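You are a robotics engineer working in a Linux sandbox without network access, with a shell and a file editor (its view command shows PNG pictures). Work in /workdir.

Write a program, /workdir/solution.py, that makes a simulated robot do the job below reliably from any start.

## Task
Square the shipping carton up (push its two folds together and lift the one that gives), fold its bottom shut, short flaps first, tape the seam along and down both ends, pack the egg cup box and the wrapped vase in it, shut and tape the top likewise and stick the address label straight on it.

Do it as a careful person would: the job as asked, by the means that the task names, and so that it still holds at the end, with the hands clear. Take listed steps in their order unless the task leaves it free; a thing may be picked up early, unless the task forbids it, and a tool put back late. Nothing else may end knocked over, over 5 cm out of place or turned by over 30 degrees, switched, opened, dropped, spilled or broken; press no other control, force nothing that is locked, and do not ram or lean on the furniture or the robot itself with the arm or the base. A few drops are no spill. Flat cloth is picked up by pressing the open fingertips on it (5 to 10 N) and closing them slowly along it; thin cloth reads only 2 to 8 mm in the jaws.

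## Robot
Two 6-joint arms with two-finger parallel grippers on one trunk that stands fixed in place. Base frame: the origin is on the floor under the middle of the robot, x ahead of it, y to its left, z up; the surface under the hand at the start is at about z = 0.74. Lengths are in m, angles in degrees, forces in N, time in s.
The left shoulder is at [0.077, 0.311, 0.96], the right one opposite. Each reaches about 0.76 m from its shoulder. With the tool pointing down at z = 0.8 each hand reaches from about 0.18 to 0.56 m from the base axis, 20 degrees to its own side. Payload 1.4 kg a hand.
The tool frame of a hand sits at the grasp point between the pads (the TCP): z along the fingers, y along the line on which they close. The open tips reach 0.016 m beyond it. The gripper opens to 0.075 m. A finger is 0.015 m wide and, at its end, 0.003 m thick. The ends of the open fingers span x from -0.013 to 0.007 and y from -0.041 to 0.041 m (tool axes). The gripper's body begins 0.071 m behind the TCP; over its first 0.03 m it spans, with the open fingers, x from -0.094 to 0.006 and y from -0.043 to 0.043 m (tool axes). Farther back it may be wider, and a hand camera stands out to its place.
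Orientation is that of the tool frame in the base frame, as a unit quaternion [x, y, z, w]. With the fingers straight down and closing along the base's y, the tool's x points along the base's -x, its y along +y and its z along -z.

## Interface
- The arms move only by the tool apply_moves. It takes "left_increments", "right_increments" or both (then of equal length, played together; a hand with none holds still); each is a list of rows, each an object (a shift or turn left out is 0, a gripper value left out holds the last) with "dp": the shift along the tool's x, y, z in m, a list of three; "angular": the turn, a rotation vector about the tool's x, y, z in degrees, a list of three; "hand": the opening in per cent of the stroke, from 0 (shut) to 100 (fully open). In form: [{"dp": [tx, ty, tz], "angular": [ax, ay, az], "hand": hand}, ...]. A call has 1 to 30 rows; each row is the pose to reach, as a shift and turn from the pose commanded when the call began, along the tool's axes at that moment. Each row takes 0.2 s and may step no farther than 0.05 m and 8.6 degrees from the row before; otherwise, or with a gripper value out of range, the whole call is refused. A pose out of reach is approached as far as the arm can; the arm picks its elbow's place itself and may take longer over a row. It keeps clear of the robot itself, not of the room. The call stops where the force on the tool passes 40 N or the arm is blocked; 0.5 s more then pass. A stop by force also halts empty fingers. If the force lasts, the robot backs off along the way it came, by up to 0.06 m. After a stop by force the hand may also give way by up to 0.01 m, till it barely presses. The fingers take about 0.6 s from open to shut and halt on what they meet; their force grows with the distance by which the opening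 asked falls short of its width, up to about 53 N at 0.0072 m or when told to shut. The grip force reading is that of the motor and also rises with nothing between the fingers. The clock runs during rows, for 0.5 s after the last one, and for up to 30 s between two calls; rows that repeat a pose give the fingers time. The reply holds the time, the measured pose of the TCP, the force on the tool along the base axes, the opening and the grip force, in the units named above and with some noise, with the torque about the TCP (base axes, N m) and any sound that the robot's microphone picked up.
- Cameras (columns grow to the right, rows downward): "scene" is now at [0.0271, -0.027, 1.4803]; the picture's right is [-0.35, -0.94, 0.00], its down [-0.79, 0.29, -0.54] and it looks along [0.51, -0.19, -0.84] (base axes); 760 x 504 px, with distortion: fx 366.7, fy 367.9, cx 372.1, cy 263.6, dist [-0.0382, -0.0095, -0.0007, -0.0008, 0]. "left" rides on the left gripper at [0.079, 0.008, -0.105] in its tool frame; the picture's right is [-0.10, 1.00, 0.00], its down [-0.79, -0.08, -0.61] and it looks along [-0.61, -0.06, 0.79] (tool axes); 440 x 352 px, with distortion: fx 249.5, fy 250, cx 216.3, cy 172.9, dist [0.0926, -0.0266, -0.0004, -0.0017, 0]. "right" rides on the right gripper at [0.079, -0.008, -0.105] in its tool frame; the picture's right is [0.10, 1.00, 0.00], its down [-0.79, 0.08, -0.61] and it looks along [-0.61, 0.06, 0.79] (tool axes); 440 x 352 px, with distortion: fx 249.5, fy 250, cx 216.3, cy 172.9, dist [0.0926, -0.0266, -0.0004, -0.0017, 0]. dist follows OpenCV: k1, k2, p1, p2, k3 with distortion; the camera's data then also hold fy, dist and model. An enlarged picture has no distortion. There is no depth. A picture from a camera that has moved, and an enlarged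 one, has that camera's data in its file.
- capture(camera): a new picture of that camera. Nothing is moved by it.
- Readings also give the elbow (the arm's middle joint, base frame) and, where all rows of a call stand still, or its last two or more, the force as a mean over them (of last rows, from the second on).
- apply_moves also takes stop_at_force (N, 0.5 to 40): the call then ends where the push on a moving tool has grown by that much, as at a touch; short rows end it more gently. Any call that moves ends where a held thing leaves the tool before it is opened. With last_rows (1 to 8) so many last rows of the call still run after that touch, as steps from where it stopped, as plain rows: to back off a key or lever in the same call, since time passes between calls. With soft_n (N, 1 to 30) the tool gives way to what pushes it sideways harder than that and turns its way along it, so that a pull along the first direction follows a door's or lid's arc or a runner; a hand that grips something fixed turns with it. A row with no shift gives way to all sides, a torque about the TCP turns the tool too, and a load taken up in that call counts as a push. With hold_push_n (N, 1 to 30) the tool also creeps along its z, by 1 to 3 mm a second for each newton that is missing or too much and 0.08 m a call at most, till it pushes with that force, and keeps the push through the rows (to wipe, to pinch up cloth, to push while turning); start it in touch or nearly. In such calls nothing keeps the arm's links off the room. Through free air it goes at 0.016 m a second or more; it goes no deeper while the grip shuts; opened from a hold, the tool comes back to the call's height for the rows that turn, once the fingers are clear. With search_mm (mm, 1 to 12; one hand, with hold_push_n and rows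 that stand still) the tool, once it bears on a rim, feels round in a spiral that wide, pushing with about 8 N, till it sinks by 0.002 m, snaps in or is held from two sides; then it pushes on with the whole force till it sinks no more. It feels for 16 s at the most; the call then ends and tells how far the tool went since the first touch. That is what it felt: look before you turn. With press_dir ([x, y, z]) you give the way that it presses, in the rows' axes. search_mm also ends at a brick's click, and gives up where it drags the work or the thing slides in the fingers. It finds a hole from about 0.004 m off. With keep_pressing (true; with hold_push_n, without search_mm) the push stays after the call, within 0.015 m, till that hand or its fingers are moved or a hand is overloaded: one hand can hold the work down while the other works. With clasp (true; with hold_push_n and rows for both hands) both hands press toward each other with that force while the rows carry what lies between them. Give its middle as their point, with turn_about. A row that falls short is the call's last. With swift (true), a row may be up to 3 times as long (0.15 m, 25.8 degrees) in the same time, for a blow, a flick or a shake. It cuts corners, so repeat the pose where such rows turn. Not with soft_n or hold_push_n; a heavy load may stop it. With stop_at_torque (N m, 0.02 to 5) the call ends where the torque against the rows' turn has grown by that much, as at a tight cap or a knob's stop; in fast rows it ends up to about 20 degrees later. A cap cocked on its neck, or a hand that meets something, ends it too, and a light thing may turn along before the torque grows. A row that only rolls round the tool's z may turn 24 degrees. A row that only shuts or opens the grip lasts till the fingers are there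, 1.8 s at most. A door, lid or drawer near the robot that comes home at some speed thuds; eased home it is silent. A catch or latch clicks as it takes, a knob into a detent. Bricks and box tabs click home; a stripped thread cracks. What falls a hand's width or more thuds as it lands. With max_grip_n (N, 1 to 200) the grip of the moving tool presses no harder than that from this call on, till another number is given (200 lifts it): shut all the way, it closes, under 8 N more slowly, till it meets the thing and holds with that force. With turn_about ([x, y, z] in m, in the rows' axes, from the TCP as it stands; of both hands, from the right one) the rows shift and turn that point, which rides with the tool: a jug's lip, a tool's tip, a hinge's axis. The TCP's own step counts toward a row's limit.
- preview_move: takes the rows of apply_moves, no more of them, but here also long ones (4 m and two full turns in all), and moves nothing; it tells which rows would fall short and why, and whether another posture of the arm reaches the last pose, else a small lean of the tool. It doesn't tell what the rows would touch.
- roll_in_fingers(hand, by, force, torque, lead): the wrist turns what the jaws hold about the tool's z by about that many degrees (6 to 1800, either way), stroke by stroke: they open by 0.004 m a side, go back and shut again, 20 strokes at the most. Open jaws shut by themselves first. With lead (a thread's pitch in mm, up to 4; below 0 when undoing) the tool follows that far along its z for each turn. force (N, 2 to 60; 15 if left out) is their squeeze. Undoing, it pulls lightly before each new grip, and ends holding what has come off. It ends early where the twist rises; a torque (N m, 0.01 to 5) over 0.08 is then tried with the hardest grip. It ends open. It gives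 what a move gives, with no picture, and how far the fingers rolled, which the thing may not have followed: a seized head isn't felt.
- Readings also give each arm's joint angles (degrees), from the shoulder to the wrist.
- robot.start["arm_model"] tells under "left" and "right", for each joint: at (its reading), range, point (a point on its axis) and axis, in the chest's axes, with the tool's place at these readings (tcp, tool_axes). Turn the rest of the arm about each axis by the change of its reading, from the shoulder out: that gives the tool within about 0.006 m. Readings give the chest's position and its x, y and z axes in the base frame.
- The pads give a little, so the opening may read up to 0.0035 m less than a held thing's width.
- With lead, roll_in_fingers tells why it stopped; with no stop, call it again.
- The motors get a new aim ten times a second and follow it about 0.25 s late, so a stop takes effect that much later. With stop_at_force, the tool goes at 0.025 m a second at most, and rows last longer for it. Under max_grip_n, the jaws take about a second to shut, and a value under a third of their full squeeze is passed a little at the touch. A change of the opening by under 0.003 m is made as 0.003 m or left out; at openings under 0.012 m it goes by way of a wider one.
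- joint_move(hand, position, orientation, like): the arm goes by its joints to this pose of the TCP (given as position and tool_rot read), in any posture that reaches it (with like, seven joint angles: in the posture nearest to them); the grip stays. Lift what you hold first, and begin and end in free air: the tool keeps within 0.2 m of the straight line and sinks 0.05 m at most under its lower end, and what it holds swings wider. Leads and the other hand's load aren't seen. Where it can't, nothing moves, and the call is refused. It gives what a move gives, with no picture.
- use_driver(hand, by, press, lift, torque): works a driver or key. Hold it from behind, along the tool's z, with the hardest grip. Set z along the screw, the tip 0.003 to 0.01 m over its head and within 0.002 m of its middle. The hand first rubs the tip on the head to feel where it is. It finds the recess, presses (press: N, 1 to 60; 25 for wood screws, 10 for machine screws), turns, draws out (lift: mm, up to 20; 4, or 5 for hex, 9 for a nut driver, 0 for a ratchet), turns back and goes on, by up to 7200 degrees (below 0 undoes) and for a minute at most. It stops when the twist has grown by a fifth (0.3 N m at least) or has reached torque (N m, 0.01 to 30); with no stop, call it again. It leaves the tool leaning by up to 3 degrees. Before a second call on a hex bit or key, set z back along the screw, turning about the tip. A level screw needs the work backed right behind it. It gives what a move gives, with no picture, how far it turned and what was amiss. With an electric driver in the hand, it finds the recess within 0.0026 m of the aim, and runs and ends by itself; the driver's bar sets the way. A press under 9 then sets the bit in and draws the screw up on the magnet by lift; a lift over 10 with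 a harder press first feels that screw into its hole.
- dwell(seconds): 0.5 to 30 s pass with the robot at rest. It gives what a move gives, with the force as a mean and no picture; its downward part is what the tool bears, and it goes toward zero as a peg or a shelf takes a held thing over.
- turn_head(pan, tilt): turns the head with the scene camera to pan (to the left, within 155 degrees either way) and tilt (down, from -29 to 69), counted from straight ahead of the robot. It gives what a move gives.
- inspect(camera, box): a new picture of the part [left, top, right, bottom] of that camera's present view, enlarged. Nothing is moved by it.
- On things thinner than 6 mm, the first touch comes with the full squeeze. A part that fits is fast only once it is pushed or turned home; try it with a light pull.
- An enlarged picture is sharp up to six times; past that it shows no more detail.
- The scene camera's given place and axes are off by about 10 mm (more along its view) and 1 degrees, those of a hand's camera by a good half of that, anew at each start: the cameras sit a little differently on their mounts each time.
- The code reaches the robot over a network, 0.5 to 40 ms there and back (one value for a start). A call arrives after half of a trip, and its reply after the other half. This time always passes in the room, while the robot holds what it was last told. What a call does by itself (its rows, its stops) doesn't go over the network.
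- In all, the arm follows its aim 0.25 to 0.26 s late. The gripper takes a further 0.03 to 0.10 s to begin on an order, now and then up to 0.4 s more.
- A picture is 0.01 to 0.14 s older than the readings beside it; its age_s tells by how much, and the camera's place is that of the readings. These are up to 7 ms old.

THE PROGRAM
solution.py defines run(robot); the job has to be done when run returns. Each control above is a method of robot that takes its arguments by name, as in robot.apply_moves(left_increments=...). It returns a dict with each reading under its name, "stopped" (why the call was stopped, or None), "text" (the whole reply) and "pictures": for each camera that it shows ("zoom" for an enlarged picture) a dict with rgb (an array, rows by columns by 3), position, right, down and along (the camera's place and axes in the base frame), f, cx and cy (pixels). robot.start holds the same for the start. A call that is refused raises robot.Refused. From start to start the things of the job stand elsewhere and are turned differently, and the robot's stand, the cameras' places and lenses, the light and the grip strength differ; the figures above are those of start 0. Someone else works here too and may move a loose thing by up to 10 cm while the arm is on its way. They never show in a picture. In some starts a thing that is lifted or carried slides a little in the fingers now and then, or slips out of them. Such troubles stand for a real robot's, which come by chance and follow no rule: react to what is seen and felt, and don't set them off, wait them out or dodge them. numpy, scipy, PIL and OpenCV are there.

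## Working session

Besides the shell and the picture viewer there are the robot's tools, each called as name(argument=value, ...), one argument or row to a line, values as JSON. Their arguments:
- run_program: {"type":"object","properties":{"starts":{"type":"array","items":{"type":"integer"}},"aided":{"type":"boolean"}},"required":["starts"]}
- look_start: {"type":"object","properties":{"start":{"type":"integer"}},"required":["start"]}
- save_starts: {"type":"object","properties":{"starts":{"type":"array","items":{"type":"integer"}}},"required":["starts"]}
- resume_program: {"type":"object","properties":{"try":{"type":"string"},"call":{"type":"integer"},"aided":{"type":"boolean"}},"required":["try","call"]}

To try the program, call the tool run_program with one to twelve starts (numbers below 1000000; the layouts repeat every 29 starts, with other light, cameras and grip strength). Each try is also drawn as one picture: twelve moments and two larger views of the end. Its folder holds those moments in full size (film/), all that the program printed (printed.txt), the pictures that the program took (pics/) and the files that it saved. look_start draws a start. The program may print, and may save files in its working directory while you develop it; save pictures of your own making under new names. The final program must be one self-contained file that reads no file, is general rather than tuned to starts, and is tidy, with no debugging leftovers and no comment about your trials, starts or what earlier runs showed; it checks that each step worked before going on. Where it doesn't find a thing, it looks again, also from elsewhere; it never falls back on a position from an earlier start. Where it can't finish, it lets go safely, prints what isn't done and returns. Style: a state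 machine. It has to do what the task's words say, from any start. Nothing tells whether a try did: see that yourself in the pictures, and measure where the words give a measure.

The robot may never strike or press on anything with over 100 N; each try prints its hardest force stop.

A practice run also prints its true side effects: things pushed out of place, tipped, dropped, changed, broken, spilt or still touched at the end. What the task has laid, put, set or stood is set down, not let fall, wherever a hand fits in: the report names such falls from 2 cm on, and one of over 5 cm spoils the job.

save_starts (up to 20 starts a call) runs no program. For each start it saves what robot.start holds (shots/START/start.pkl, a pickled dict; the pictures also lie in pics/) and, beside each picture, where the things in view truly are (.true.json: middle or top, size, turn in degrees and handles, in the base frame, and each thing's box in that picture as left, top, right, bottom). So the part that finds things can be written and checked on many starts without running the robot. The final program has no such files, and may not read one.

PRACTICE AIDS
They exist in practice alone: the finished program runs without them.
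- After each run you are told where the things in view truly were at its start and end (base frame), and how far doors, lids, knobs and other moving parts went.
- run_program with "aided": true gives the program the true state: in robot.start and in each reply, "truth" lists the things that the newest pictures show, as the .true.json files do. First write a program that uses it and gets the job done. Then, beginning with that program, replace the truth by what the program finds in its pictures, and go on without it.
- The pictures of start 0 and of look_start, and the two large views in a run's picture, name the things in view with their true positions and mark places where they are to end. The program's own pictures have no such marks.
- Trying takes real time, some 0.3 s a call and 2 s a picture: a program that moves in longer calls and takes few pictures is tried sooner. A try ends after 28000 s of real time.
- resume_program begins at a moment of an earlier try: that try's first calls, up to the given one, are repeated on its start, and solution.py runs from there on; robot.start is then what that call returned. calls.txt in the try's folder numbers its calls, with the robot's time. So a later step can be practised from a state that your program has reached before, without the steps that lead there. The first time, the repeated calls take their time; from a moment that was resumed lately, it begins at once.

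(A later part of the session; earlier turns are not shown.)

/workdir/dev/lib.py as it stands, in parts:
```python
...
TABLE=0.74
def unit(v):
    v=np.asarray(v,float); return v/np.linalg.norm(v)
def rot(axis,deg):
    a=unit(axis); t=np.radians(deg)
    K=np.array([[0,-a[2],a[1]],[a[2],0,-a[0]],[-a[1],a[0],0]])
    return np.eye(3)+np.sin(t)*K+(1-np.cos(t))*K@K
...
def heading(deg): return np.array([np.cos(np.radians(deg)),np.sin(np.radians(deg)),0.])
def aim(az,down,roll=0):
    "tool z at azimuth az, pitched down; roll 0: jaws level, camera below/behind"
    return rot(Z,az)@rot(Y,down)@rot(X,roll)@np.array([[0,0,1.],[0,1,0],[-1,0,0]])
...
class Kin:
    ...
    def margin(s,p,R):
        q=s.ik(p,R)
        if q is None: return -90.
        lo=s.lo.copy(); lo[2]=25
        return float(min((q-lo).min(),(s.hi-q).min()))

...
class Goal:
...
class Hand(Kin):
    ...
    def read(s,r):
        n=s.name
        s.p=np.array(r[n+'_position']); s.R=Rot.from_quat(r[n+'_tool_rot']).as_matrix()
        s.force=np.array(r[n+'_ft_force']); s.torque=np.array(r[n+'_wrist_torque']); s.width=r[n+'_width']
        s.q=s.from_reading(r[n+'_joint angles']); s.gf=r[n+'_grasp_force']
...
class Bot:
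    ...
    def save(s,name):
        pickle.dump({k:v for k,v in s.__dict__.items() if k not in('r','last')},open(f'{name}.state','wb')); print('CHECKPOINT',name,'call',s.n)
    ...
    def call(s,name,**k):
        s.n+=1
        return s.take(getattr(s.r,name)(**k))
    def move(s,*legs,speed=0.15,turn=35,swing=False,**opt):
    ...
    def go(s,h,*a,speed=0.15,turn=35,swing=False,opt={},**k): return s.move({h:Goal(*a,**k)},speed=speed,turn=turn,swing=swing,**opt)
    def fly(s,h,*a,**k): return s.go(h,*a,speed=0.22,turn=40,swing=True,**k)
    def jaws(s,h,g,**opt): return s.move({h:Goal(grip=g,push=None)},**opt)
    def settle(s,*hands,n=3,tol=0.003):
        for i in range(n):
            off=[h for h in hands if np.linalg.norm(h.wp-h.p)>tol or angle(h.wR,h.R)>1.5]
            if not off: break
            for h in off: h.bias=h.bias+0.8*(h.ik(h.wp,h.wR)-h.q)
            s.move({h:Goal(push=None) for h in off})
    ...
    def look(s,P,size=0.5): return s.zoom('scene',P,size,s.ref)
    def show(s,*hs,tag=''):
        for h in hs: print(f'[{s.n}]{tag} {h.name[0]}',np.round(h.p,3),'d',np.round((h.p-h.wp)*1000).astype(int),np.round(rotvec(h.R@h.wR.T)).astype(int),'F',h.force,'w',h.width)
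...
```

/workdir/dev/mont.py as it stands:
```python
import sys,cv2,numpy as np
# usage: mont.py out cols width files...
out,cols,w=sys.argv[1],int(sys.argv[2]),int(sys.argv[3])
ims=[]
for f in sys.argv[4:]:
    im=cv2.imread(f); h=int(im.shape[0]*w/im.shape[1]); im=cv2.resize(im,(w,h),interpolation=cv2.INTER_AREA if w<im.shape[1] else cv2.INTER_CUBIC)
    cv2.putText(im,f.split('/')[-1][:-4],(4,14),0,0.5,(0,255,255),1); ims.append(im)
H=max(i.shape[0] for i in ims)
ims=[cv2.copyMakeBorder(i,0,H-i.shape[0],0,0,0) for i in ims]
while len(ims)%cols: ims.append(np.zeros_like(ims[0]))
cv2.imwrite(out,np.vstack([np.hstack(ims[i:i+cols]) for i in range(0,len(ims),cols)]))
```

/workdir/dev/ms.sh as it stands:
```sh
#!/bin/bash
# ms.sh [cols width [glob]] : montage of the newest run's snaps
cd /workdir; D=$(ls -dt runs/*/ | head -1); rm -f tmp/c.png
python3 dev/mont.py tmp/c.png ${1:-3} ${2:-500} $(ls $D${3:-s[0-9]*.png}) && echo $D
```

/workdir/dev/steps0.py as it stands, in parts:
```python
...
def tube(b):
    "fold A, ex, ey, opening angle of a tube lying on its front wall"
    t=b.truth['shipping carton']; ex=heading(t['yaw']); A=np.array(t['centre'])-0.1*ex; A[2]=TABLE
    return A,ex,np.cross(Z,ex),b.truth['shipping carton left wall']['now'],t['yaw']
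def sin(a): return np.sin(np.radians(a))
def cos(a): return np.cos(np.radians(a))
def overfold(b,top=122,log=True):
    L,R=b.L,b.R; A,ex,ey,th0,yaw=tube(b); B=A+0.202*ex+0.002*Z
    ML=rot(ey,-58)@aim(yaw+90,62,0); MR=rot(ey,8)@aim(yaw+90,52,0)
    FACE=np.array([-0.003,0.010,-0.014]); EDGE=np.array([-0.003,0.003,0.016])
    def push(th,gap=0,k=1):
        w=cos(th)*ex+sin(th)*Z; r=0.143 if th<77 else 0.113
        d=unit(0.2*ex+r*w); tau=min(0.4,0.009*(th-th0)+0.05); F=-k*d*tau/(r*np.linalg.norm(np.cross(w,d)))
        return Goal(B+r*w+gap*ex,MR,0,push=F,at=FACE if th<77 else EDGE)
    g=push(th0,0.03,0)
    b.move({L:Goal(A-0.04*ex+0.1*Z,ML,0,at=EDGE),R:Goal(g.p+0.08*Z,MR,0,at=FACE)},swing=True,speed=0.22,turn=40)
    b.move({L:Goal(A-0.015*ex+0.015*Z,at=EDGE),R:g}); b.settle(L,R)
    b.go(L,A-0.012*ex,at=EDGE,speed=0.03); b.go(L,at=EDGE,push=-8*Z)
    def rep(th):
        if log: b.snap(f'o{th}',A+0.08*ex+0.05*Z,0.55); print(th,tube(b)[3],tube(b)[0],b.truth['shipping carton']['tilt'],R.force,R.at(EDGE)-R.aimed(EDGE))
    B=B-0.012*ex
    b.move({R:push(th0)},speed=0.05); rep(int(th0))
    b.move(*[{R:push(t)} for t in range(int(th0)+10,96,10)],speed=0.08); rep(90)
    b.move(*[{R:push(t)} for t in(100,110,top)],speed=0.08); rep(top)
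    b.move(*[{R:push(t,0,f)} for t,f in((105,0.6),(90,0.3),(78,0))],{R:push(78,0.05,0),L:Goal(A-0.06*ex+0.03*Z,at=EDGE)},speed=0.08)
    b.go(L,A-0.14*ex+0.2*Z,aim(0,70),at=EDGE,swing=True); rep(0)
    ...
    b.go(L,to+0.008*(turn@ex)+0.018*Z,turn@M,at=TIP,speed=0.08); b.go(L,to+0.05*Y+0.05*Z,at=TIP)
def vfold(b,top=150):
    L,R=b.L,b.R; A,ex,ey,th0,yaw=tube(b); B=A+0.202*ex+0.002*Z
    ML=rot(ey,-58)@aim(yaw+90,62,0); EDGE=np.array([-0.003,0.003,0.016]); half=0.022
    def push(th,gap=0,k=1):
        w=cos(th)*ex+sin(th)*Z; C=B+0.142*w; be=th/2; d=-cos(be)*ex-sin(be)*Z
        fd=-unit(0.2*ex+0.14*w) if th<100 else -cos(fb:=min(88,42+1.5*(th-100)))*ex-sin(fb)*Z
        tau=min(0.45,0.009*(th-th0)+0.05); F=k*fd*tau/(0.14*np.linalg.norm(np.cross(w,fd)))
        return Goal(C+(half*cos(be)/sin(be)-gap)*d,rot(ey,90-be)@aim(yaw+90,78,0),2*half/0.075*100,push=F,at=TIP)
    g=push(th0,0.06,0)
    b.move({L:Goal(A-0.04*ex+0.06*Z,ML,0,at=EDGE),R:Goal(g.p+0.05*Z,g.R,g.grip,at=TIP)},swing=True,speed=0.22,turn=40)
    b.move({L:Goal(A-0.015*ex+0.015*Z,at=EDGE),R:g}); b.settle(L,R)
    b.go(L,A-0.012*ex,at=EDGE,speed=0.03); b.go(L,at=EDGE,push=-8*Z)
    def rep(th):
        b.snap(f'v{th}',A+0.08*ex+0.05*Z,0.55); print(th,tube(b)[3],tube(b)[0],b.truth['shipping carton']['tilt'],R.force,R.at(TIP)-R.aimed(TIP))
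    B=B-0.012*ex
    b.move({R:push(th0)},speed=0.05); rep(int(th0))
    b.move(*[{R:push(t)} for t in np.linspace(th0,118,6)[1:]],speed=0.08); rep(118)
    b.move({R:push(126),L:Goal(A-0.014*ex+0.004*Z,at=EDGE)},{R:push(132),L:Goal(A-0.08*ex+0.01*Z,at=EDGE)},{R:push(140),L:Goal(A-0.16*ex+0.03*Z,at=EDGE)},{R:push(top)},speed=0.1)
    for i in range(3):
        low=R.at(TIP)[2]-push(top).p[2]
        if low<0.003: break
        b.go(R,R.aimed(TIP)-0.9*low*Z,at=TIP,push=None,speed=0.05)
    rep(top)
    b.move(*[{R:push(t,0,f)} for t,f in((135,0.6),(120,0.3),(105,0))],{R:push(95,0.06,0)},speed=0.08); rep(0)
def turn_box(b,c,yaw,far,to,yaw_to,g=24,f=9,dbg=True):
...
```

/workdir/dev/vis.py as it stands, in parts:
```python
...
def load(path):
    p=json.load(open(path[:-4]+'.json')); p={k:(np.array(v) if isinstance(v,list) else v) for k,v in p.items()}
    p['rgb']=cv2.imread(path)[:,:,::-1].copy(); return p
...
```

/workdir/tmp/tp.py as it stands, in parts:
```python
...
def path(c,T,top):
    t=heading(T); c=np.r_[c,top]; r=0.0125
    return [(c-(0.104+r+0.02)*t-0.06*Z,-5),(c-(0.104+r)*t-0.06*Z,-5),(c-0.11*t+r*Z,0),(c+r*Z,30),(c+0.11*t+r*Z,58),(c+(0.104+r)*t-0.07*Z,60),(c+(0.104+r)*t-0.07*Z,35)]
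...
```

resume_program(
  try="032_start0",
  call=129,
  aided=true,
)

```text
start 0: the program ran to its end; ended at 215 s after 13 calls; force stops 0; side effects: none; picture: runs/033_start0/film.png
truly, at the start (base frame, m): shipping carton middle [0.418, -0.008, 0.742], turned -100.0 degrees; egg cup box middle [0.435, 0.176, 0.763], turned -57.0 degrees; shipping carton inside top [0.372, 0.001, 0.813], turned -100.0 degrees; wrapped vase middle [0.605, 0.137, 0.762], turned 7.0 degrees; address label middle [0.317, -0.351, 0.815], turned -76.0 degrees; shipping carton back bottom flap middle [0.305, -0.129, 0.751], turned to 0.0 degrees (shut 90.0, open 0.0); shipping carton back wall middle [0.393, -0.146, 0.751], turned to 178.0 degrees (shut 90.0, open 0.0); shipping carton front bottom flap middle [0.331, 0.008, 0.742], turned to 0.0 degrees (shut 90.0, open 0.0); shipping carton left bottom flap middle [0.34, 0.037, 0.748], turned to 0.0 degrees (shut 90.0, open 0.0); shipping carton back top flap middle [0.48, -0.162, 0.751], turned to 0.0 degrees (shut 90.0, open 0.0); label feeder middle [0.342, -0.344, 0.777], turned -76.0 degrees; shipping carton left wall middle [0.424, 0.022, 0.748], turned to 2.0 degrees (shut 90.0, open 0.0); shipping carton front top flap middle [0.506, -0.024, 0.742], turned to 0.0 degrees (shut 90.0, open 0.0); shipping carton left top flap middle [0.507, 0.006, 0.748], turned to 0.0 degrees (shut 90.0, open 0.0); red tape gun middle [0.593, -0.413, 0.769], turned 114.0 degrees
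truly, at the end (base frame, m): shipping carton middle [0.352, 0.078, 0.742], turned -92.0 degrees; egg cup box middle [0.322, 0.5, 0.763], turned -35.0 degrees; wrapped vase middle [0.516, 0.472, 0.762], turned 25.0 degrees; address label middle [0.317, -0.351, 0.815], turned -76.0 degrees; shipping carton left top flap middle [0.439, 0.155, 0.811], turned to 0.0 degrees (shut 90.0, open 0.0); shipping carton left wall middle [0.354, 0.157, 0.811], turned to 71.0 degrees (shut 90.0, open 0.0); shipping carton back top flap middle [0.439, 0.03, 0.878], turned to 0.1 degrees (shut 90.0, open 0.0); shipping carton back wall middle [0.351, 0.033, 0.878], turned to 109.0 degrees (shut 90.0, open 0.0); shipping carton left bottom flap middle [0.27, 0.16, 0.81], turned to 0.2 degrees (shut 90.0, open 0.0); shipping carton right wall middle [0.348, -0.046, 0.809], turned to 71.0 degrees (shut 90.0, open 0.0); shipping carton right top flap middle [0.433, -0.049, 0.809], turned to -0.0 degrees (shut 90.0, open 0.0); label feeder middle [0.342, -0.344, 0.777], turned -76.0 degrees; shipping carton right bottom flap middle [0.263, -0.044, 0.809], turned to 0.1 degrees (shut 90.0, open 0.0); shipping carton front top flap middle [0.441, 0.075, 0.742], turned to 0.9 degrees (shut 90.0, open 0.0); shipping carton back bottom flap middle [0.262, 0.035, 0.878], turned to 0.2 degrees (shut 90.0, open 0.0); shipping carton front bottom flap middle [0.263, 0.081, 0.743], turned to 1.3 degrees (shut 90.0, open 0.0)
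truly, parts that move: shipping carton back bottom flap turns from 90 (shut) to 0 (open) degrees: 0 at the start, 0 to 0.2 on the way, 0.2 at the end; shipping carton back wall turns from 90 (shut) to 0 (open) degrees: 178 at the start, 45 to 178 on the way, 109 at the end; shipping carton front bottom flap turns from 90 (shut) to 0 (open) degrees: 0 at the start, 0 to 1.3 on the way, 1.3 at the end; shipping carton left bottom flap turns from 90 (shut) to 0 (open) degrees: 0 at the start, 0 to 0.2 on the way, 0.2 at the end; shipping carton back top flap turns from 90 (shut) to 0 (open) degrees: 0 at the start, 0 to 0.1 on the way, 0.1 at the end; shipping carton left wall turns from 90 (shut) to 0 (open) degrees: 2 at the start, 2 to 135 on the way, 71 at the end; shipping carton front top flap turns from 90 (shut) to 0 (open) degrees: 0 at the start, 0 to 0.9 on the way, 0.9 at the end; shipping carton left top flap turns from 90 (shut) to 0 (open) degrees: 0 at the start, 0 to 0 on the way, 0 at the end
87.5
[135] l [0.362 0.161 0.821] d [ 0 -3  6] [-1 -2 -1] F [0.7 7.4 0.4] w 0.0
[135] r [ 0.356 -0.077  0.816] d [-6 -2  0] [0 0 2] F [-0.3 -8.   1.5] w 0.0
[136] l [0.392 0.13  0.926] d [  5 -11  15] [-3 -4 -3] F [-0.3  1.  -1. ] w 0.0
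[136] r [ 0.37  -0.094  0.918] d [-17   3   7] [ 3 -1  3] F [ 0.  -1.2 -1.3] w 0.0
{'centre': [0.356, 0.044, 0.839], 'yaw': -88.0, 'tilt': 46, 'foot_top_z': [0.79, 0.887], 'size': [0.2, 0.106, 0.004]}
[138] l [0.418 0.106 0.92 ] d [  5 -14  16] [-3 -4 -1] F [-2.2 -1.8  0. ] w 0.0
[138] r [ 0.398 -0.113  0.93 ] d [-15   7  25] [ 5 -1  1] F [-1.   0.4 -0.7] w 0.0
{'centre': [0.352, 0.078, 0.742], 'yaw': -92.0, 'tilt': 0, 'foot_top_z': [0.74, 0.743], 'size': [0.2, 0.106, 0.004]}
{'centre': [0.352, 0.078, 0.742], 'yaw': -92.0, 'tilt': 0, 'foot_top_z': [0.74, 0.743], 'size': [0.2, 0.106, 0.004]} back B=0 back T=0 back wall=109 front B=1 front T=0 left B=0 left T=0 left wall=71 right B=0 right T=0 right wall=71
CHECKPOINT stood call 142
```

```bash
cd /workdir; dev/ms.sh 3 500
```

```text
runs/033_start0/
```

View /workdir/tmp/c.png

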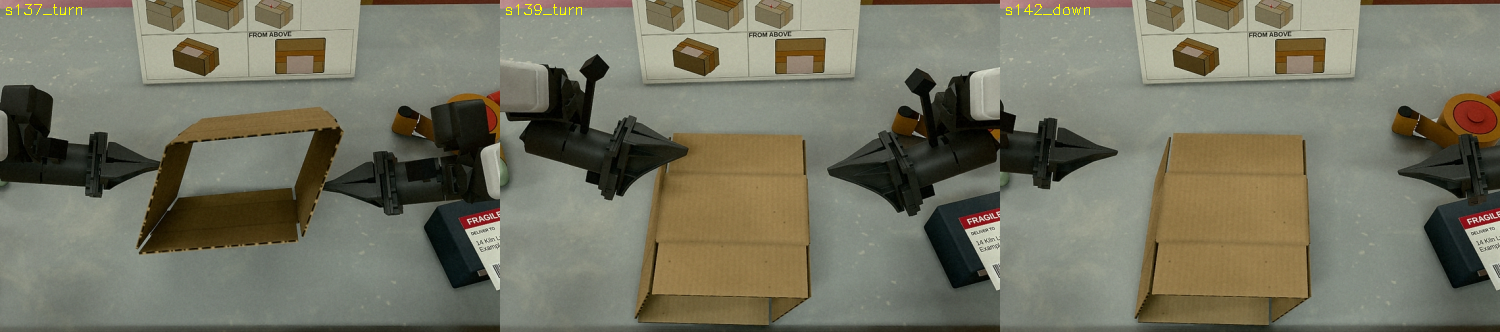

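```bash
cd /workdir
cat > tmp/t1.py <<'E'
import sys; sys.path.insert(0,'/workdir/dev')
from lib import *
L,R=Hand('left'),Hand('right')
for h,sg in((R,1),(L,-1)):
  for cx,cy in((0.40,0.04),(0.46,0.04),(0.42,0.12)):
    for az in(30,45,55):
      for roll in(90,-90):
        M0=aim(sg*az,0,roll); p0=np.array([cx-0.1,cy,0.883]); p1=np.array([0.49,0.02,0.97]); ms=[]
        for a in(0,15,30,45,60,75,90,105):
            p=p0+(p1-p0)*min(a/90,1); p[2]=0.74+0.265*np.sin(np.radians(32.5+min(a,90)))
            ms.append(h.margin(p,rot(Y,a)@M0))
        print(h.name,cx,cy,az,'%3d'%roll,'cam side %+.1f'%M0[0,0],' '.join('%3d'%max(m,-9) for m in ms))
E
python3 tmp/t1.py | awk '{m=99; for(i=9;i<=NF-1;i++) if($i<m)m=$i; if(m>-3) print}'
```

```text
(no output)
```

```bash
cd /workdir; python3 tmp/t1.py | grep -E "0.42 0.12|0.46"
```

```text
right 0.46 0.04 30  90 cam side -0.5  -9  16   8   2   0   0   0  -9
right 0.46 0.04 30 -90 cam side +0.5  -8  33  51  60  53  31  -9  -9
right 0.46 0.04 45  90 cam side -0.7  -9  18  11   5   1   0  -1  -1
right 0.46 0.04 45 -90 cam side +0.7  -9  24  42  57  62  49  26  -9
right 0.46 0.04 55  90 cam side -0.8  -9  17  11   5   0  -3  -4  -6
right 0.46 0.04 55 -90 cam side +0.8  -9  19  39  54  56  48  40  12
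right 0.42 0.12 30  90 cam side -0.5  -7  13   3  -1  -3  -2   0  -9
right 0.42 0.12 30 -90 cam side +0.5   3  41  57  64  52  31  -9  -9
right 0.42 0.12 45  90 cam side -0.7  -9  16   7   1  -2  -2  -1  -1
right 0.42 0.12 45 -90 cam side +0.7  -3  29  49  60  65  50  26  -9
right 0.42 0.12 55  90 cam side -0.8  -8  17   8   1  -3  -5  -4  -6
right 0.42 0.12 55 -90 cam side +0.8  -6  23  44  57  60  49  40  12
left 0.46 0.04 30  90 cam side +0.5  -9  22  38  56  55  34   5  -9
left 0.46 0.04 30 -90 cam side -0.5  -9  16  12   8   5   4   4  -5
left 0.46 0.04 45  90 cam side +0.7  -9  17  32  51  57  48  29  -9
left 0.46 0.04 45 -90 cam side -0.7  -9  15  15  10   7   5   4   4
left 0.46 0.04 55  90 cam side +0.8  -9  14  30  47  51  44  38  17
left 0.46 0.04 55 -90 cam side -0.8  -9  14  15  10   6   4   2   1
left 0.42 0.12 30  90 cam side +0.5  -9   6  27  50  56  35   5  -9
left 0.42 0.12 30 -90 cam side -0.5  -9   2  16  11   8   5   4  -5
left 0.42 0.12 45  90 cam side +0.7  -9   1  22  44  55  49  29  -9
left 0.42 0.12 45 -90 cam side -0.7  -9   7  19  14  10   7   4   4
left 0.42 0.12 55  90 cam side +0.8  -9   1  20  40  48  43  38  17
left 0.42 0.12 55 -90 cam side -0.8  -9  10  20  15  10   5   2   1
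```

```bash
cd /workdir; cat >> dev/steps0.py <<'E'
def stand_up(b,to=(0.42,0.0),dbg=True):
    R=b.R; A,ex,ey,th,yaw=tube(b); top=A+(0.1+0.14*cos(th))*ex+(0.14*sin(th)+0.0035)*Z
    p0=top-0.105*ey+0.018*ex; p1=np.array([to[0]+0.071,to[1]-0.018,0]); M0=aim(yaw+90+50,0,-90)
    def pose(a,bend,dz=0):
        t=a/90; y=yaw+(-90-yaw)*t; p=p0+(p1-p0)*t; p[2]=TABLE+np.hypot(0.228,0.143)*sin(32.1+a)+dz
        return Goal(p,rot(-heading(y),a+bend)@rot(Z,y-yaw)@M0)
    g=pose(0,12); back=-0.07*ey
    b.go(b.L,[0.35,0.35,0.95],aim(0,70),swing=True)
    b.fly(R,g.p+back+0.06*ex+0.04*Z,rot(-ex,12)@g.R,60); b.go(R,g.p+0.7*back+0.03*ex,rot(-ex,8)@g.R); b.settle(R); b.go(R,g.p,g.R,speed=0.06); b.settle(R); b.show(R)
    b.jaws(R,0,max_grip_n=25); b.show(R); b.snap('pinch',top,0.6); R.weight=0.6
    for part in((10,20,30,45),(60,75,90)):
        b.move(*[{R:pose(a,12)} for a in part],speed=0.08,turn=25)
        if dbg: b.show(R); b.snap('turn',top,0.7); print(b.tr('shipping carton'))
    R.weight=0; b.move({R:pose(90,0,-0.003)},speed=0.04); b.jaws(R,50,max_grip_n=200); b.go(R,R.wp-0.07*R.wR[:,2]); b.go(R,[0.35,-0.25,1.0],aim(0,60),swing=True)
    b.snap('down',top,0.7); print(b.tr('shipping carton'),b.angles())
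E
cat > dev/exp.py <<'E'
from lib import *
from steps0 import *
def run(robot):
    b=Bot(robot,'/workdir/runs/032_start0/square.state'); L,R=b.L,b.R
    stand_up(b); b.save('stood')
E
python3 dev/dry.py 2>&1 | grep -v '^[0-9{]' | tail -5
```

```text
line 113 right margin 1 [0.254  0.0041 0.8899] [ 74.  23. 166. -87. -22. -70.]
line 113 right margin 1 [0.2833 0.0171 0.8724] [ 69.  31. 160. -87. -18. -76.]
line 114 right margin 1 [0.3031 0.0278 0.8654] [ 66.  35. 156. -87. -16. -79.]
line 116 right margin 5 [0.3123 0.0296 0.911 ] [ 64.  24. 156. -83. -13. -75.]
dry ok
```

```bash
cd /workdir; python3 - <<'E'
s=open('/workdir/dev/steps0.py').read()
s=s.replace("g=pose(0,12); back=-0.07*ey","g=pose(0,22,0.006); back=-0.06*ey+0.018*Z").replace("{R:pose(a,12)}","{R:pose(a,max(12,22-a/3))}")
s=s.replace("g.p+0.7*back+0.03*ex,rot(-ex,8)@g.R","g.p+0.75*back+0.03*ex,rot(-ex,8)@g.R")
open('/workdir/dev/steps0.py','w').write(s)
E
python3 dev/dry.py 2>&1 | grep -v '^[0-9{]' | tail -5
```

```text
dry ok
```

resume_program(
  try="032_start0",
  call=129,
  aided=true,
)

```text
start 0: the program ran to its end; ended at 225 s after 21 calls; force stops 0; side effects: none; picture: runs/034_start0/film.png
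truly, at the start (base frame, m): shipping carton middle [0.418, -0.008, 0.742], turned -100.0 degrees; egg cup box middle [0.435, 0.176, 0.763], turned -57.0 degrees; shipping carton inside top [0.372, 0.001, 0.813], turned -100.0 degrees; wrapped vase middle [0.605, 0.137, 0.762], turned 7.0 degrees; address label middle [0.317, -0.351, 0.815], turned -76.0 degrees; shipping carton back bottom flap middle [0.305, -0.129, 0.751], turned to 0.0 degrees (shut 90.0, open 0.0); shipping carton back wall middle [0.393, -0.146, 0.751], turned to 178.0 degrees (shut 90.0, open 0.0); shipping carton front bottom flap middle [0.331, 0.008, 0.742], turned to 0.0 degrees (shut 90.0, open 0.0); shipping carton left bottom flap middle [0.34, 0.037, 0.748], turned to 0.0 degrees (shut 90.0, open 0.0); shipping carton back top flap middle [0.48, -0.162, 0.751], turned to 0.0 degrees (shut 90.0, open 0.0); label feeder middle [0.342, -0.344, 0.777], turned -76.0 degrees; shipping carton left wall middle [0.424, 0.022, 0.748], turned to 2.0 degrees (shut 90.0, open 0.0); shipping carton front top flap middle [0.506, -0.024, 0.742], turned to 0.0 degrees (shut 90.0, open 0.0); shipping carton left top flap middle [0.507, 0.006, 0.748], turned to 0.0 degrees (shut 90.0, open 0.0); red tape gun middle [0.593, -0.413, 0.769], turned 114.0 degrees
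truly, at the end (base frame, m): shipping carton middle [0.347, 0.025, 0.864], turned -98.0 degrees; egg cup box middle [0.322, 0.5, 0.763], turned -35.0 degrees; shipping carton inside top [0.418, 0.015, 0.911], turned -98.0 degrees; wrapped vase middle [0.516, 0.472, 0.762], turned 25.0 degrees; address label middle [0.317, -0.351, 0.815], turned -76.0 degrees; shipping carton right bottom flap middle [0.4, -0.098, 0.949], turned to -0.0 degrees (shut 90.0, open 0.0); shipping carton right wall middle [0.401, -0.099, 0.864], turned to 79.3 degrees (shut 90.0, open 0.0); label feeder middle [0.342, -0.344, 0.777], turned -76.0 degrees; shipping carton left bottom flap middle [0.429, 0.103, 0.949], turned to 0.2 degrees (shut 90.0, open 0.0); shipping carton right top flap middle [0.4, -0.099, 0.779], turned to -0.0 degrees (shut 90.0, open 0.0); shipping carton back bottom flap middle [0.482, -0.02, 0.953], turned to 1.1 degrees (shut 90.0, open 0.0); shipping carton front bottom flap middle [0.347, 0.025, 0.953], turned to 0.4 degrees (shut 90.0, open 0.0); shipping carton left wall middle [0.429, 0.103, 0.864], turned to 79.3 degrees (shut 90.0, open 0.0); shipping carton back wall middle [0.483, -0.02, 0.864], turned to 100.7 degrees (shut 90.0, open 0.0); shipping carton left top flap middle [0.429, 0.103, 0.779], turned to 0.0 degrees (shut 90.0, open 0.0); shipping carton back top flap middle [0.484, -0.02, 0.775], turned to -1.1 degrees (shut 90.0, open 0.0)
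truly, parts that move: shipping carton back bottom flap turns from 90 (shut) to 0 (open) degrees: 0 at the start, -10.3 to 7.7 on the way, 1.1 at the end; shipping carton back wall turns from 90 (shut) to 0 (open) degrees: 178 at the start, 92.5 to 178 on the way, 100.7 at the end; shipping carton front bottom flap turns from 90 (shut) to 0 (open) degrees: 0 at the start, 0 to 0.4 on the way, 0.4 at the end; shipping carton left bottom flap turns from 90 (shut) to 0 (open) degrees: 0 at the start, 0 to 0.2 on the way, 0.2 at the end; shipping carton back top flap turns from 90 (shut) to 0 (open) degrees: 0 at the start, -2.6 to 0.1 on the way, -1.1 at the end; shipping carton left wall turns from 90 (shut) to 0 (open) degrees: 2 at the start, 2 to 87.5 on the way, 79.3 at the end; shipping carton front top flap turns from 90 (shut) to 0 (open) degrees: 0 at the start, 0 to 4.1 on the way, 1.7 at the end; shipping carton left top flap turns from 90 (shut) to 0 (open) degrees: 0 at the start, 0 to 0 on the way, 0 at the end
[139] r [0.296 0.02  0.89 ] d [1 0 1] [0 0 0] F [0.6 0.8 0.4] w 0.0441
[140] r [0.298 0.021 0.895] d [3 1 6] [ 0 -2  0] F [0.2 0.3 0.7] w 0.0031
[142] r [ 0.396 -0.002  1.006] d [ 3 -2  4] [ 1 -3  0] F [-1.5 -1.8 -1.1] w 0.0029
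{'centre': [0.37, 0.04, 0.831], 'yaw': -91.0, 'tilt': 46, 'foot_top_z': [0.789, 0.873], 'size': [0.2, 0.106, 0.004]}
[144] r [ 0.501 -0.016  0.972] d [10  2  4] [ 2 -4  1] F [-2.4 -1.   0.2] w 0.0029
{'centre': [0.361, 0.029, 0.864], 'yaw': -88.0, 'tilt': 90, 'foot_top_z': [0.811, 0.917], 'size': [0.2, 0.106, 0.004]}
{'centre': [0.347, 0.025, 0.864], 'yaw': -98.0, 'tilt': 90, 'foot_top_z': [0.811, 0.917], 'size': [0.2, 0.106, 0.004]} back B=1 back T=-1 back wall=100 front B=0 front T=1 left B=0 left T=0 left wall=79 right B=0 right T=0 right wall=79
CHECKPOINT stood call 150
```

```bash
cd /workdir
python3 - <<'E'
s=open('/workdir/dev/steps0.py').read()
a=s.index("    for i in range(3):\n        low="); e=s.index("    rep(top)\n")
s=s[:a]+"    b.go(R,push=-10*Z-1.5*ex,at=TIP); b.call('dwell',seconds=hold)\n"+s[e:]
s=s.replace("def vfold(b,top=150):","def vfold(b,top=137,hold=20):").replace("{R:push(140),L:Goal(A-0.16*ex+0.03*Z,at=EDGE)},{R:push(top)}","{R:push(top),L:Goal(A-0.14*ex+0.03*Z,at=EDGE)}")
s=s.replace("for t,f in((135,0.6),(120,0.3),(105,0))","for t,f in((132,0.6),(120,0.3),(105,0))")
open('/workdir/dev/steps0.py','w').write(s)
E
cat > dev/exp.py <<'E'
from lib import *
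from steps0 import *
def run(robot):
    b=Bot(robot,'/workdir/runs/031_start0/shoved.state'); L,R=b.L,b.R
    def watch():
        for s in(2,5,10,20,30):
            b.call('dwell',seconds=s); b.look([0.4,0,0.8],0.6); print(tube(b)[3],end=' ')
        print()
    vfold(b,hold=30); b.save('sq30'); watch()
    vfold(b,hold=30); watch()
E
python3 dev/dry.py 2>&1 | grep -v '^[0-9{]' | tail -5
```

```text
dry ok
```

resume_program(
  try="031_start0",
  call=109,
  aided=true,
)

```text
start 0: the program ran to its end; ended at 407 s after 53 calls; force stops 0; side effects: none; picture: runs/035_start0/film.png
truly, at the start (base frame, m): shipping carton middle [0.418, -0.008, 0.742], turned -100.0 degrees; egg cup box middle [0.435, 0.176, 0.763], turned -57.0 degrees; shipping carton inside top [0.372, 0.001, 0.813], turned -100.0 degrees; wrapped vase middle [0.605, 0.137, 0.762], turned 7.0 degrees; address label middle [0.317, -0.351, 0.815], turned -76.0 degrees; shipping carton back bottom flap middle [0.305, -0.129, 0.751], turned to 0.0 degrees (shut 90.0, open 0.0); shipping carton back wall middle [0.393, -0.146, 0.751], turned to 178.0 degrees (shut 90.0, open 0.0); shipping carton front bottom flap middle [0.331, 0.008, 0.742], turned to 0.0 degrees (shut 90.0, open 0.0); shipping carton left bottom flap middle [0.34, 0.037, 0.748], turned to 0.0 degrees (shut 90.0, open 0.0); shipping carton back top flap middle [0.48, -0.162, 0.751], turned to 0.0 degrees (shut 90.0, open 0.0); label feeder middle [0.342, -0.344, 0.777], turned -76.0 degrees; shipping carton left wall middle [0.424, 0.022, 0.748], turned to 2.0 degrees (shut 90.0, open 0.0); shipping carton front top flap middle [0.506, -0.024, 0.742], turned to 0.0 degrees (shut 90.0, open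 0.0); shipping carton left top flap middle [0.507, 0.006, 0.748], turned to 0.0 degrees (shut 90.0, open 0.0); red tape gun middle [0.593, -0.413, 0.769], turned 114.0 degrees
truly, at the end (base frame, m): shipping carton middle [0.399, 0.043, 0.742], turned -88.0 degrees; egg cup box middle [0.322, 0.5, 0.763], turned -35.0 degrees; wrapped vase middle [0.516, 0.472, 0.762], turned 25.0 degrees; address label middle [0.317, -0.351, 0.815], turned -76.0 degrees; shipping carton right wall middle [0.402, -0.055, 0.814], turned to 92.4 degrees (shut 90.0, open 0.0); shipping carton right bottom flap middle [0.317, -0.058, 0.814], turned to -0.0 degrees (shut 90.0, open 0.0); shipping carton back wall middle [0.399, 0.049, 0.885], turned to 87.6 degrees (shut 90.0, open 0.0); shipping carton left wall middle [0.396, 0.148, 0.814], turned to 92.4 degrees (shut 90.0, open 0.0); shipping carton right top flap middle [0.487, -0.053, 0.814], turned to -0.0 degrees (shut 90.0, open 0.0); shipping carton back bottom flap middle [0.31, 0.047, 0.885], turned to 0.0 degrees (shut 90.0, open 0.0); shipping carton back top flap middle [0.487, 0.052, 0.885], turned to 0.0 degrees (shut 90.0, open 0.0); shipping carton left top flap middle [0.481, 0.151, 0.814], turned to -0.0 degrees (shut 90.0, open 0.0); shipping carton left bottom flap middle [0.311, 0.146, 0.814], turned to -0.0 degrees (shut 90.0, open 0.0); shipping carton front bottom flap middle [0.31, 0.041, 0.742], turned to 0.4 degrees (shut 90.0, open 0.0); label feeder middle [0.342, -0.344, 0.777], turned -76.0 degrees; red tape gun middle [0.593, -0.413, 0.769], turned 114.0 degrees
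truly, parts that move: shipping carton back bottom flap turns from 90 (shut) to 0 (open) degrees: 0 at the start, 0 to 0 on the way, 0 at the end; shipping carton back wall turns from 90 (shut) to 0 (open) degrees: 178 at the start, 45 to 178 on the way, 87.6 at the end; shipping carton front bottom flap turns from 90 (shut) to 0 (open) degrees: 0 at the start, 0 to 0.4 on the way, 0.4 at the end; shipping carton left bottom flap turns from 90 (shut) to 0 (open) degrees: 0 at the start, 0 to 0 on the way, -0 at the end; shipping carton back top flap turns from 90 (shut) to 0 (open) degrees: 0 at the start, 0 to 0 on the way, 0 at the end; shipping carton left wall turns from 90 (shut) to 0 (open) degrees: 2 at the start, 2 to 135 on the way, 92.4 at the end; shipping carton front top flap turns from 90 (shut) to 0 (open) degrees: 0 at the start, 0 to 0.7 on the way, 0.7 at the end; shipping carton left top flap turns from 90 (shut) to 0 (open) degrees: 0 at the start, 0 to 0 on the way, -0 at the end
60 66.7 [0.398 0.125 0.74 ] 0 [ 0.2 -1.5  1.2] [0.0009 0.0019 0.0144]
118 116.4 [0.398 0.125 0.74 ] 5 [-1.9 -1.7  1. ] [-0.003  -0.0009  0.0149]
137 130.4 [0.399 0.143 0.74 ] 0 [-1.3  0.4  3.4] [-0.0057  0.0003  0.011 ]
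0 86.9 [0.398 0.134 0.74 ] 0 [1.1 1.7 0.5] [ 0.0002 -0.0039  0.0116]
CHECKPOINT sq30 call 126
86.9 86.9 86.9 86.9 86.9 
86 94.1 [0.398 0.143 0.74 ] 0 [-0.6 -1.2  2. ] [-0.0037  0.0059  0.0034]
118 123.7 [0.399 0.142 0.74 ] 1 [-0.4 -2.4  1.3] [-0.001   0.0055  0.0064]
137 135.0 [0.3975 0.1459 0.74  ] 0 [-0.5 -3.9 10.7] [-0.0005 -0.0037  0.0085]
0 92.4 [0.3955 0.1429 0.74  ] 0 [ 1.9  0.1 -0.4] [ 0.0006  0.0008 -0.0033]
92.4 92.4 92.4 92.4 92.4
```

```bash
cd /workdir
cat >> dev/steps0.py <<'E'
def box(b):
    "centre of a standing carton on the table, long axis pointing right"
    l,r=(np.array(b.truth[f'shipping carton {s} wall']['centre']) for s in('left','right'))
    ex=unit((r-l)*[1,1,0]); ex=ex if ex[1]<0 else -ex; c=(l+r)/2; top=c[2]+0.055; c[2]=TABLE
    return c,ex,np.cross(Z,ex),top,np.degrees(np.arctan2(ex[1],ex[0]))
def short_flaps(b,last=140,hold=10):
    L,R=b.L,b.R; c,ex,ey,top,yaw=box(b); r=0.045
    def leg(ph,f,gap=0,dz=0):
        out={}
        for h,n,az in((L,ex,yaw),(R,-ex,yaw+180)):
            w=sin(ph)*n+cos(ph)*Z; d=cos(ph)*n-sin(ph)*Z; p=c-0.1*n; p[2]=top+dz
            out[h]=Goal(p+r*w-(0.003+gap)*d,aim(az,45+ph/140*25),0,push=f*d,at=TIP+[0.005,0,0])
        return out
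    def rep(t): b.snap(t,c+0.15*Z,0.55); print(t,b.angles(),box(b)[0]); b.show(L,R)
    b.move(leg(0,0,0.06,0.03),swing=True,speed=0.22,turn=40); b.move(leg(0,0,0.02)); b.settle(L,R)
    b.move(*[leg(p,min(2.5,p*0.05)) for p in range(0,91,15)],speed=0.06); rep('s90')
    b.move(*[leg(p,2.5) for p in np.linspace(90,last,4)[1:]],speed=0.06); b.call('dwell',seconds=hold); rep('slast')
    b.move(leg(110,1),leg(90,0),leg(70,0,0.02,0.02),leg(45,0,0.06,0.06),speed=0.08); rep('sfree')
E
sed -i 's/b.go(R,push=-10\*Z-1.5\*ex,at=TIP); b.call(.dwell.,seconds=hold)/b.go(R,push=-20*Z-1.5*ex,at=TIP); [b.call("dwell",seconds=min(30,hold-t)) for t in range(0,hold,30)]/' dev/steps0.py
cat > dev/exp.py <<'E'
from lib import *
from steps0 import *
def run(robot):
    b=Bot(robot,'/workdir/runs/031_start0/shoved.state'); L,R=b.L,b.R
    vfold(b,hold=90); b.go(R,[0.33,-0.25,0.95],aim(0,70),swing=True); b.look([0.4,0,0.8],0.6); b.save('square')
    stand_up(b,dbg=False); b.save('stood')
    if b.truth['shipping carton']['tilt']<45: b.truth=pickle.load(open('/workdir/runs/034_start0/stood.state','rb'))['truth']
    short_flaps(b); b.save('shorts')
E
python3 dev/dry.py 2>&1 | grep -E '^(line|dry|[A-Z])' | tail -5
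```

```text
line 111 right margin 1 [ 0.3015 -0.0619  0.8829] [ 53.  18. 174. -87.  -3. -74.]
line 113 right margin 1 [ 0.3065 -0.0638  0.9145] [ 51.   5. 174. -76.  -0. -71.]
line 131 left margin 1 [0.448  0.1691 1.0185] [ -6.  29.  63.  87. -46.  93.]
line 134 left margin 1 [0.4666 0.1031 1.0731] [-18.  33.  43.  87. -36.  78.]
dry ok
```

```bash
cd /workdir; sed -i 's/for h,n,az in((L,ex,yaw),(R,-ex,yaw+180)):/for h,n,az in((L,ex,yaw+25),(R,-ex,yaw+155)):/; s/aim(az,45+ph\/140\*25),0/aim(az,40+max(0,ph-60)\/80*28),0/; s/leg(45,0,0.06,0.06),speed=0.08); rep(.sfree.)/leg(20,0,0.06,0.03),speed=0.08); rep("sfree")/' dev/steps0.py; python3 dev/dry.py 2>&1 | grep -E '^(line|dry|[A-Z])' | tail -5
```

```text
line 110 right margin 1 [ 0.2668 -0.0664  0.9773] [ 60. -33. 174. -43.  -8. -66.]
line 110 right margin 1 [ 0.2909 -0.0524  0.9517] [ 57.  -7. 174. -70.  -5. -69.]
line 111 right margin 1 [ 0.3015 -0.0619  0.8829] [ 53.  18. 174. -87.  -3. -74.]
line 113 right margin 1 [ 0.3065 -0.0638  0.9145] [ 51.   5. 174. -76.  -0. -71.]
dry ok
```

resume_program(
  try="031_start0",
  call=109,
  aided=true,
)

```text
start 0: the program ran to its end; ended at 338 s after 50 calls; force stops 0; side effects: none; picture: runs/036_start0/film.png
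truly, at the start (base frame, m): shipping carton middle [0.418, -0.008, 0.742], turned -100.0 degrees; egg cup box middle [0.435, 0.176, 0.763], turned -57.0 degrees; shipping carton inside top [0.372, 0.001, 0.813], turned -100.0 degrees; wrapped vase middle [0.605, 0.137, 0.762], turned 7.0 degrees; address label middle [0.317, -0.351, 0.815], turned -76.0 degrees; shipping carton back bottom flap middle [0.305, -0.129, 0.751], turned to 0.0 degrees (shut 90.0, open 0.0); shipping carton back wall middle [0.393, -0.146, 0.751], turned to 178.0 degrees (shut 90.0, open 0.0); shipping carton front bottom flap middle [0.331, 0.008, 0.742], turned to 0.0 degrees (shut 90.0, open 0.0); shipping carton left bottom flap middle [0.34, 0.037, 0.748], turned to 0.0 degrees (shut 90.0, open 0.0); shipping carton back top flap middle [0.48, -0.162, 0.751], turned to 0.0 degrees (shut 90.0, open 0.0); label feeder middle [0.342, -0.344, 0.777], turned -76.0 degrees; shipping carton left wall middle [0.424, 0.022, 0.748], turned to 2.0 degrees (shut 90.0, open 0.0); shipping carton front top flap middle [0.506, -0.024, 0.742], turned to 0.0 degrees (shut 90.0, open 0.0); shipping carton left top flap middle [0.507, 0.006, 0.748], turned to 0.0 degrees (shut 90.0, open 0.0); red tape gun middle [0.593, -0.413, 0.769], turned 114.0 degrees
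truly, at the end (base frame, m): shipping carton middle [0.343, 0.015, 0.864], turned -89.0 degrees; egg cup box middle [0.322, 0.5, 0.763], turned -35.0 degrees; shipping carton inside top [0.415, 0.017, 0.911], turned -89.0 degrees; wrapped vase middle [0.516, 0.472, 0.762], turned 25.0 degrees; address label middle [0.317, -0.351, 0.815], turned -76.0 degrees; shipping carton left bottom flap middle [0.412, 0.087, 0.934], turned to 55.1 degrees (shut 90.0, open 0.0); shipping carton right bottom flap middle [0.417, -0.061, 0.938], turned to 45.8 degrees (shut 90.0, open 0.0); shipping carton left wall middle [0.413, 0.117, 0.864], turned to 88.1 degrees (shut 90.0, open 0.0); shipping carton front bottom flap middle [0.342, 0.015, 0.953], turned to -1.5 degrees (shut 90.0, open 0.0); shipping carton right wall middle [0.417, -0.087, 0.864], turned to 88.1 degrees (shut 90.0, open 0.0); shipping carton back bottom flap middle [0.488, 0.014, 0.953], turned to -1.4 degrees (shut 90.0, open 0.0); shipping carton back wall middle [0.487, 0.014, 0.864], turned to 91.9 degrees (shut 90.0, open 0.0); shipping carton left top flap middle [0.413, 0.117, 0.779], turned to -0.0 degrees (shut 90.0, open 0.0); shipping carton right top flap middle [0.417, -0.087, 0.779], turned to -0.0 degrees (shut 90.0, open 0.0); shipping carton front top flap middle [0.344, 0.015, 0.775], turned to 1.7 degrees (shut 90.0, open 0.0); shipping carton back top flap middle [0.487, 0.014, 0.775], turned to 0.1 degrees (shut 90.0, open 0.0)
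truly, parts that move: shipping carton back bottom flap turns from 90 (shut) to 0 (open) degrees: 0 at the start, -12.1 to 5.4 on the way, -1.4 at the end; shipping carton back wall turns from 90 (shut) to 0 (open) degrees: 178 at the start, 45 to 178 on the way, 91.9 at the end; shipping carton front bottom flap turns from 90 (shut) to 0 (open) degrees: 0 at the start, -2 to 0.4 on the way, -1.5 at the end; shipping carton left bottom flap turns from 90 (shut) to 0 (open) degrees: 0 at the start, 0 to 92.4 on the way, 55.1 at the end; shipping carton back top flap turns from 90 (shut) to 0 (open) degrees: 0 at the start, -0.4 to 5.3 on the way, 0.1 at the end; shipping carton left wall turns from 90 (shut) to 0 (open) degrees: 2 at the start, 2 to 135 on the way, 88.1 at the end; shipping carton front top flap turns from 90 (shut) to 0 (open) degrees: 0 at the start, -0.1 to 2.8 on the way, 1.7 at the end; shipping carton left top flap turns from 90 (shut) to 0 (open) degrees: 0 at the start, 0 to 0 on the way, -0 at the end
60 67.1 [0.398 0.124 0.74 ] 0 [ 0.3 -1.6  1.1] [0.0028 0.0033 0.0123]
118 117.7 [0.3977 0.124  0.74  ] 5 [-2.9 -2.7  0.6] [-0.0025 -0.0008  0.0118]
137 135.0 [0.3977 0.137  0.74  ] 0 [ 0.7 -0.4 13.6] [-0.0074 -0.0008  0.0015]
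0 92.3 [0.3977 0.133  0.74  ] 0 [0.9 0.6 0.2] [ 0.0009 -0.0028  0.008 ]
CHECKPOINT square call 130
[138] r [0.292 0.023 0.886] d [ 1  1 -3] [0 0 0] F [ 0.4 -1.   1.8] w 0.0435
[139] r [0.294 0.025 0.893] d [3 2 4] [ 0 -2  1] F [-0.1 -0.2  1.3] w 0.0029
{'centre': [0.344, 0.018, 0.864], 'yaw': -87.0, 'tilt': 90, 'foot_top_z': [0.811, 0.917], 'size': [0.2, 0.106, 0.004]} back B=1 back T=0 back wall=97 front B=0 front T=1 left B=0 left T=0 left wall=83 right B=0 right T=0 right wall=83
CHECKPOINT stood call 147
s90 back B=-1 back T=5 back wall=94 front B=-2 front T=0 left B=59 left T=0 left wall=85 right B=57 right T=0 right wall=85 [0.4235 0.01   0.74  ]
[154] l [0.417 0.065 0.957] d [ 7 -9 20] [-2 -2 -1] F [-3.3  1.4  3.4] w 0.0
[154] r [ 0.429 -0.048  0.958] d [13  0 20] [ 0 -3  0] F [-1.8 -2.   2.6] w 0.0
slast back B=-1 back T=4 back wall=92 front B=-1 front T=0 left B=92 left T=0 left wall=87 right B=77 right T=0 right wall=87 [0.423 0.01  0.74 ]
[157] l [0.424 0.077 0.928] d [12 -6 25] [-2 -3  0] F [-1.7  1.5  3.6] w 0.0
[157] r [ 0.436 -0.062  0.934] d [17 -5 30] [ 0 -4  0] F [-1.4 -2.4  3.7] w 0.0
sfree back B=-1 back T=0 back wall=91 front B=-1 front T=1 left B=55 left T=0 left wall=88 right B=45 right T=0 right wall=88 [0.415 0.015 0.74 ]
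[159] l [0.412 0.165 1.038] d [ 9  0 11] [ 1 -2  0] F [ 0.2  0.  -1.6] w 0.0
[159] r [ 0.428 -0.144  1.039] d [ 8 -5 12] [-1 -2 -1] F [ 0.3  0.1 -0.4] w 0.0
CHECKPOINT shorts call 159
```

```bash
cd /workdir
python3 - <<'E'
s=open('/workdir/dev/steps0.py').read()
s=s.replace("""    b.move(*[leg(p,2.5) for p in np.linspace(90,last,4)[1:]],speed=0.06); b.call('dwell',seconds=hold); rep('slast')""",
"""    b.move(*[leg(p,f) for p,f in((105,4),(120,5),(last,6))],speed=0.06); rep('s6')
    b.move(leg(last,8),speed=0.06); b.call('dwell',seconds=hold); rep('slast')""").replace("min(2.5,p*0.05)","min(3.5,p*0.05)").replace("def short_flaps(b,last=140,hold=10)","def short_flaps(b,last=135,hold=20)")
open('/workdir/dev/steps0.py','w').write(s)
E
cat > dev/exp.py <<'E'
from lib import *
from steps0 import *
def run(robot):
    b=Bot(robot,'/workdir/runs/036_start0/stood.state'); L,R=b.L,b.R
    short_flaps(b); b.save('shorts')
E
python3 dev/dry.py 2>&1 | grep -E '^(line|dry|[A-Z])' | tail -5
```

```text
dry ok
```

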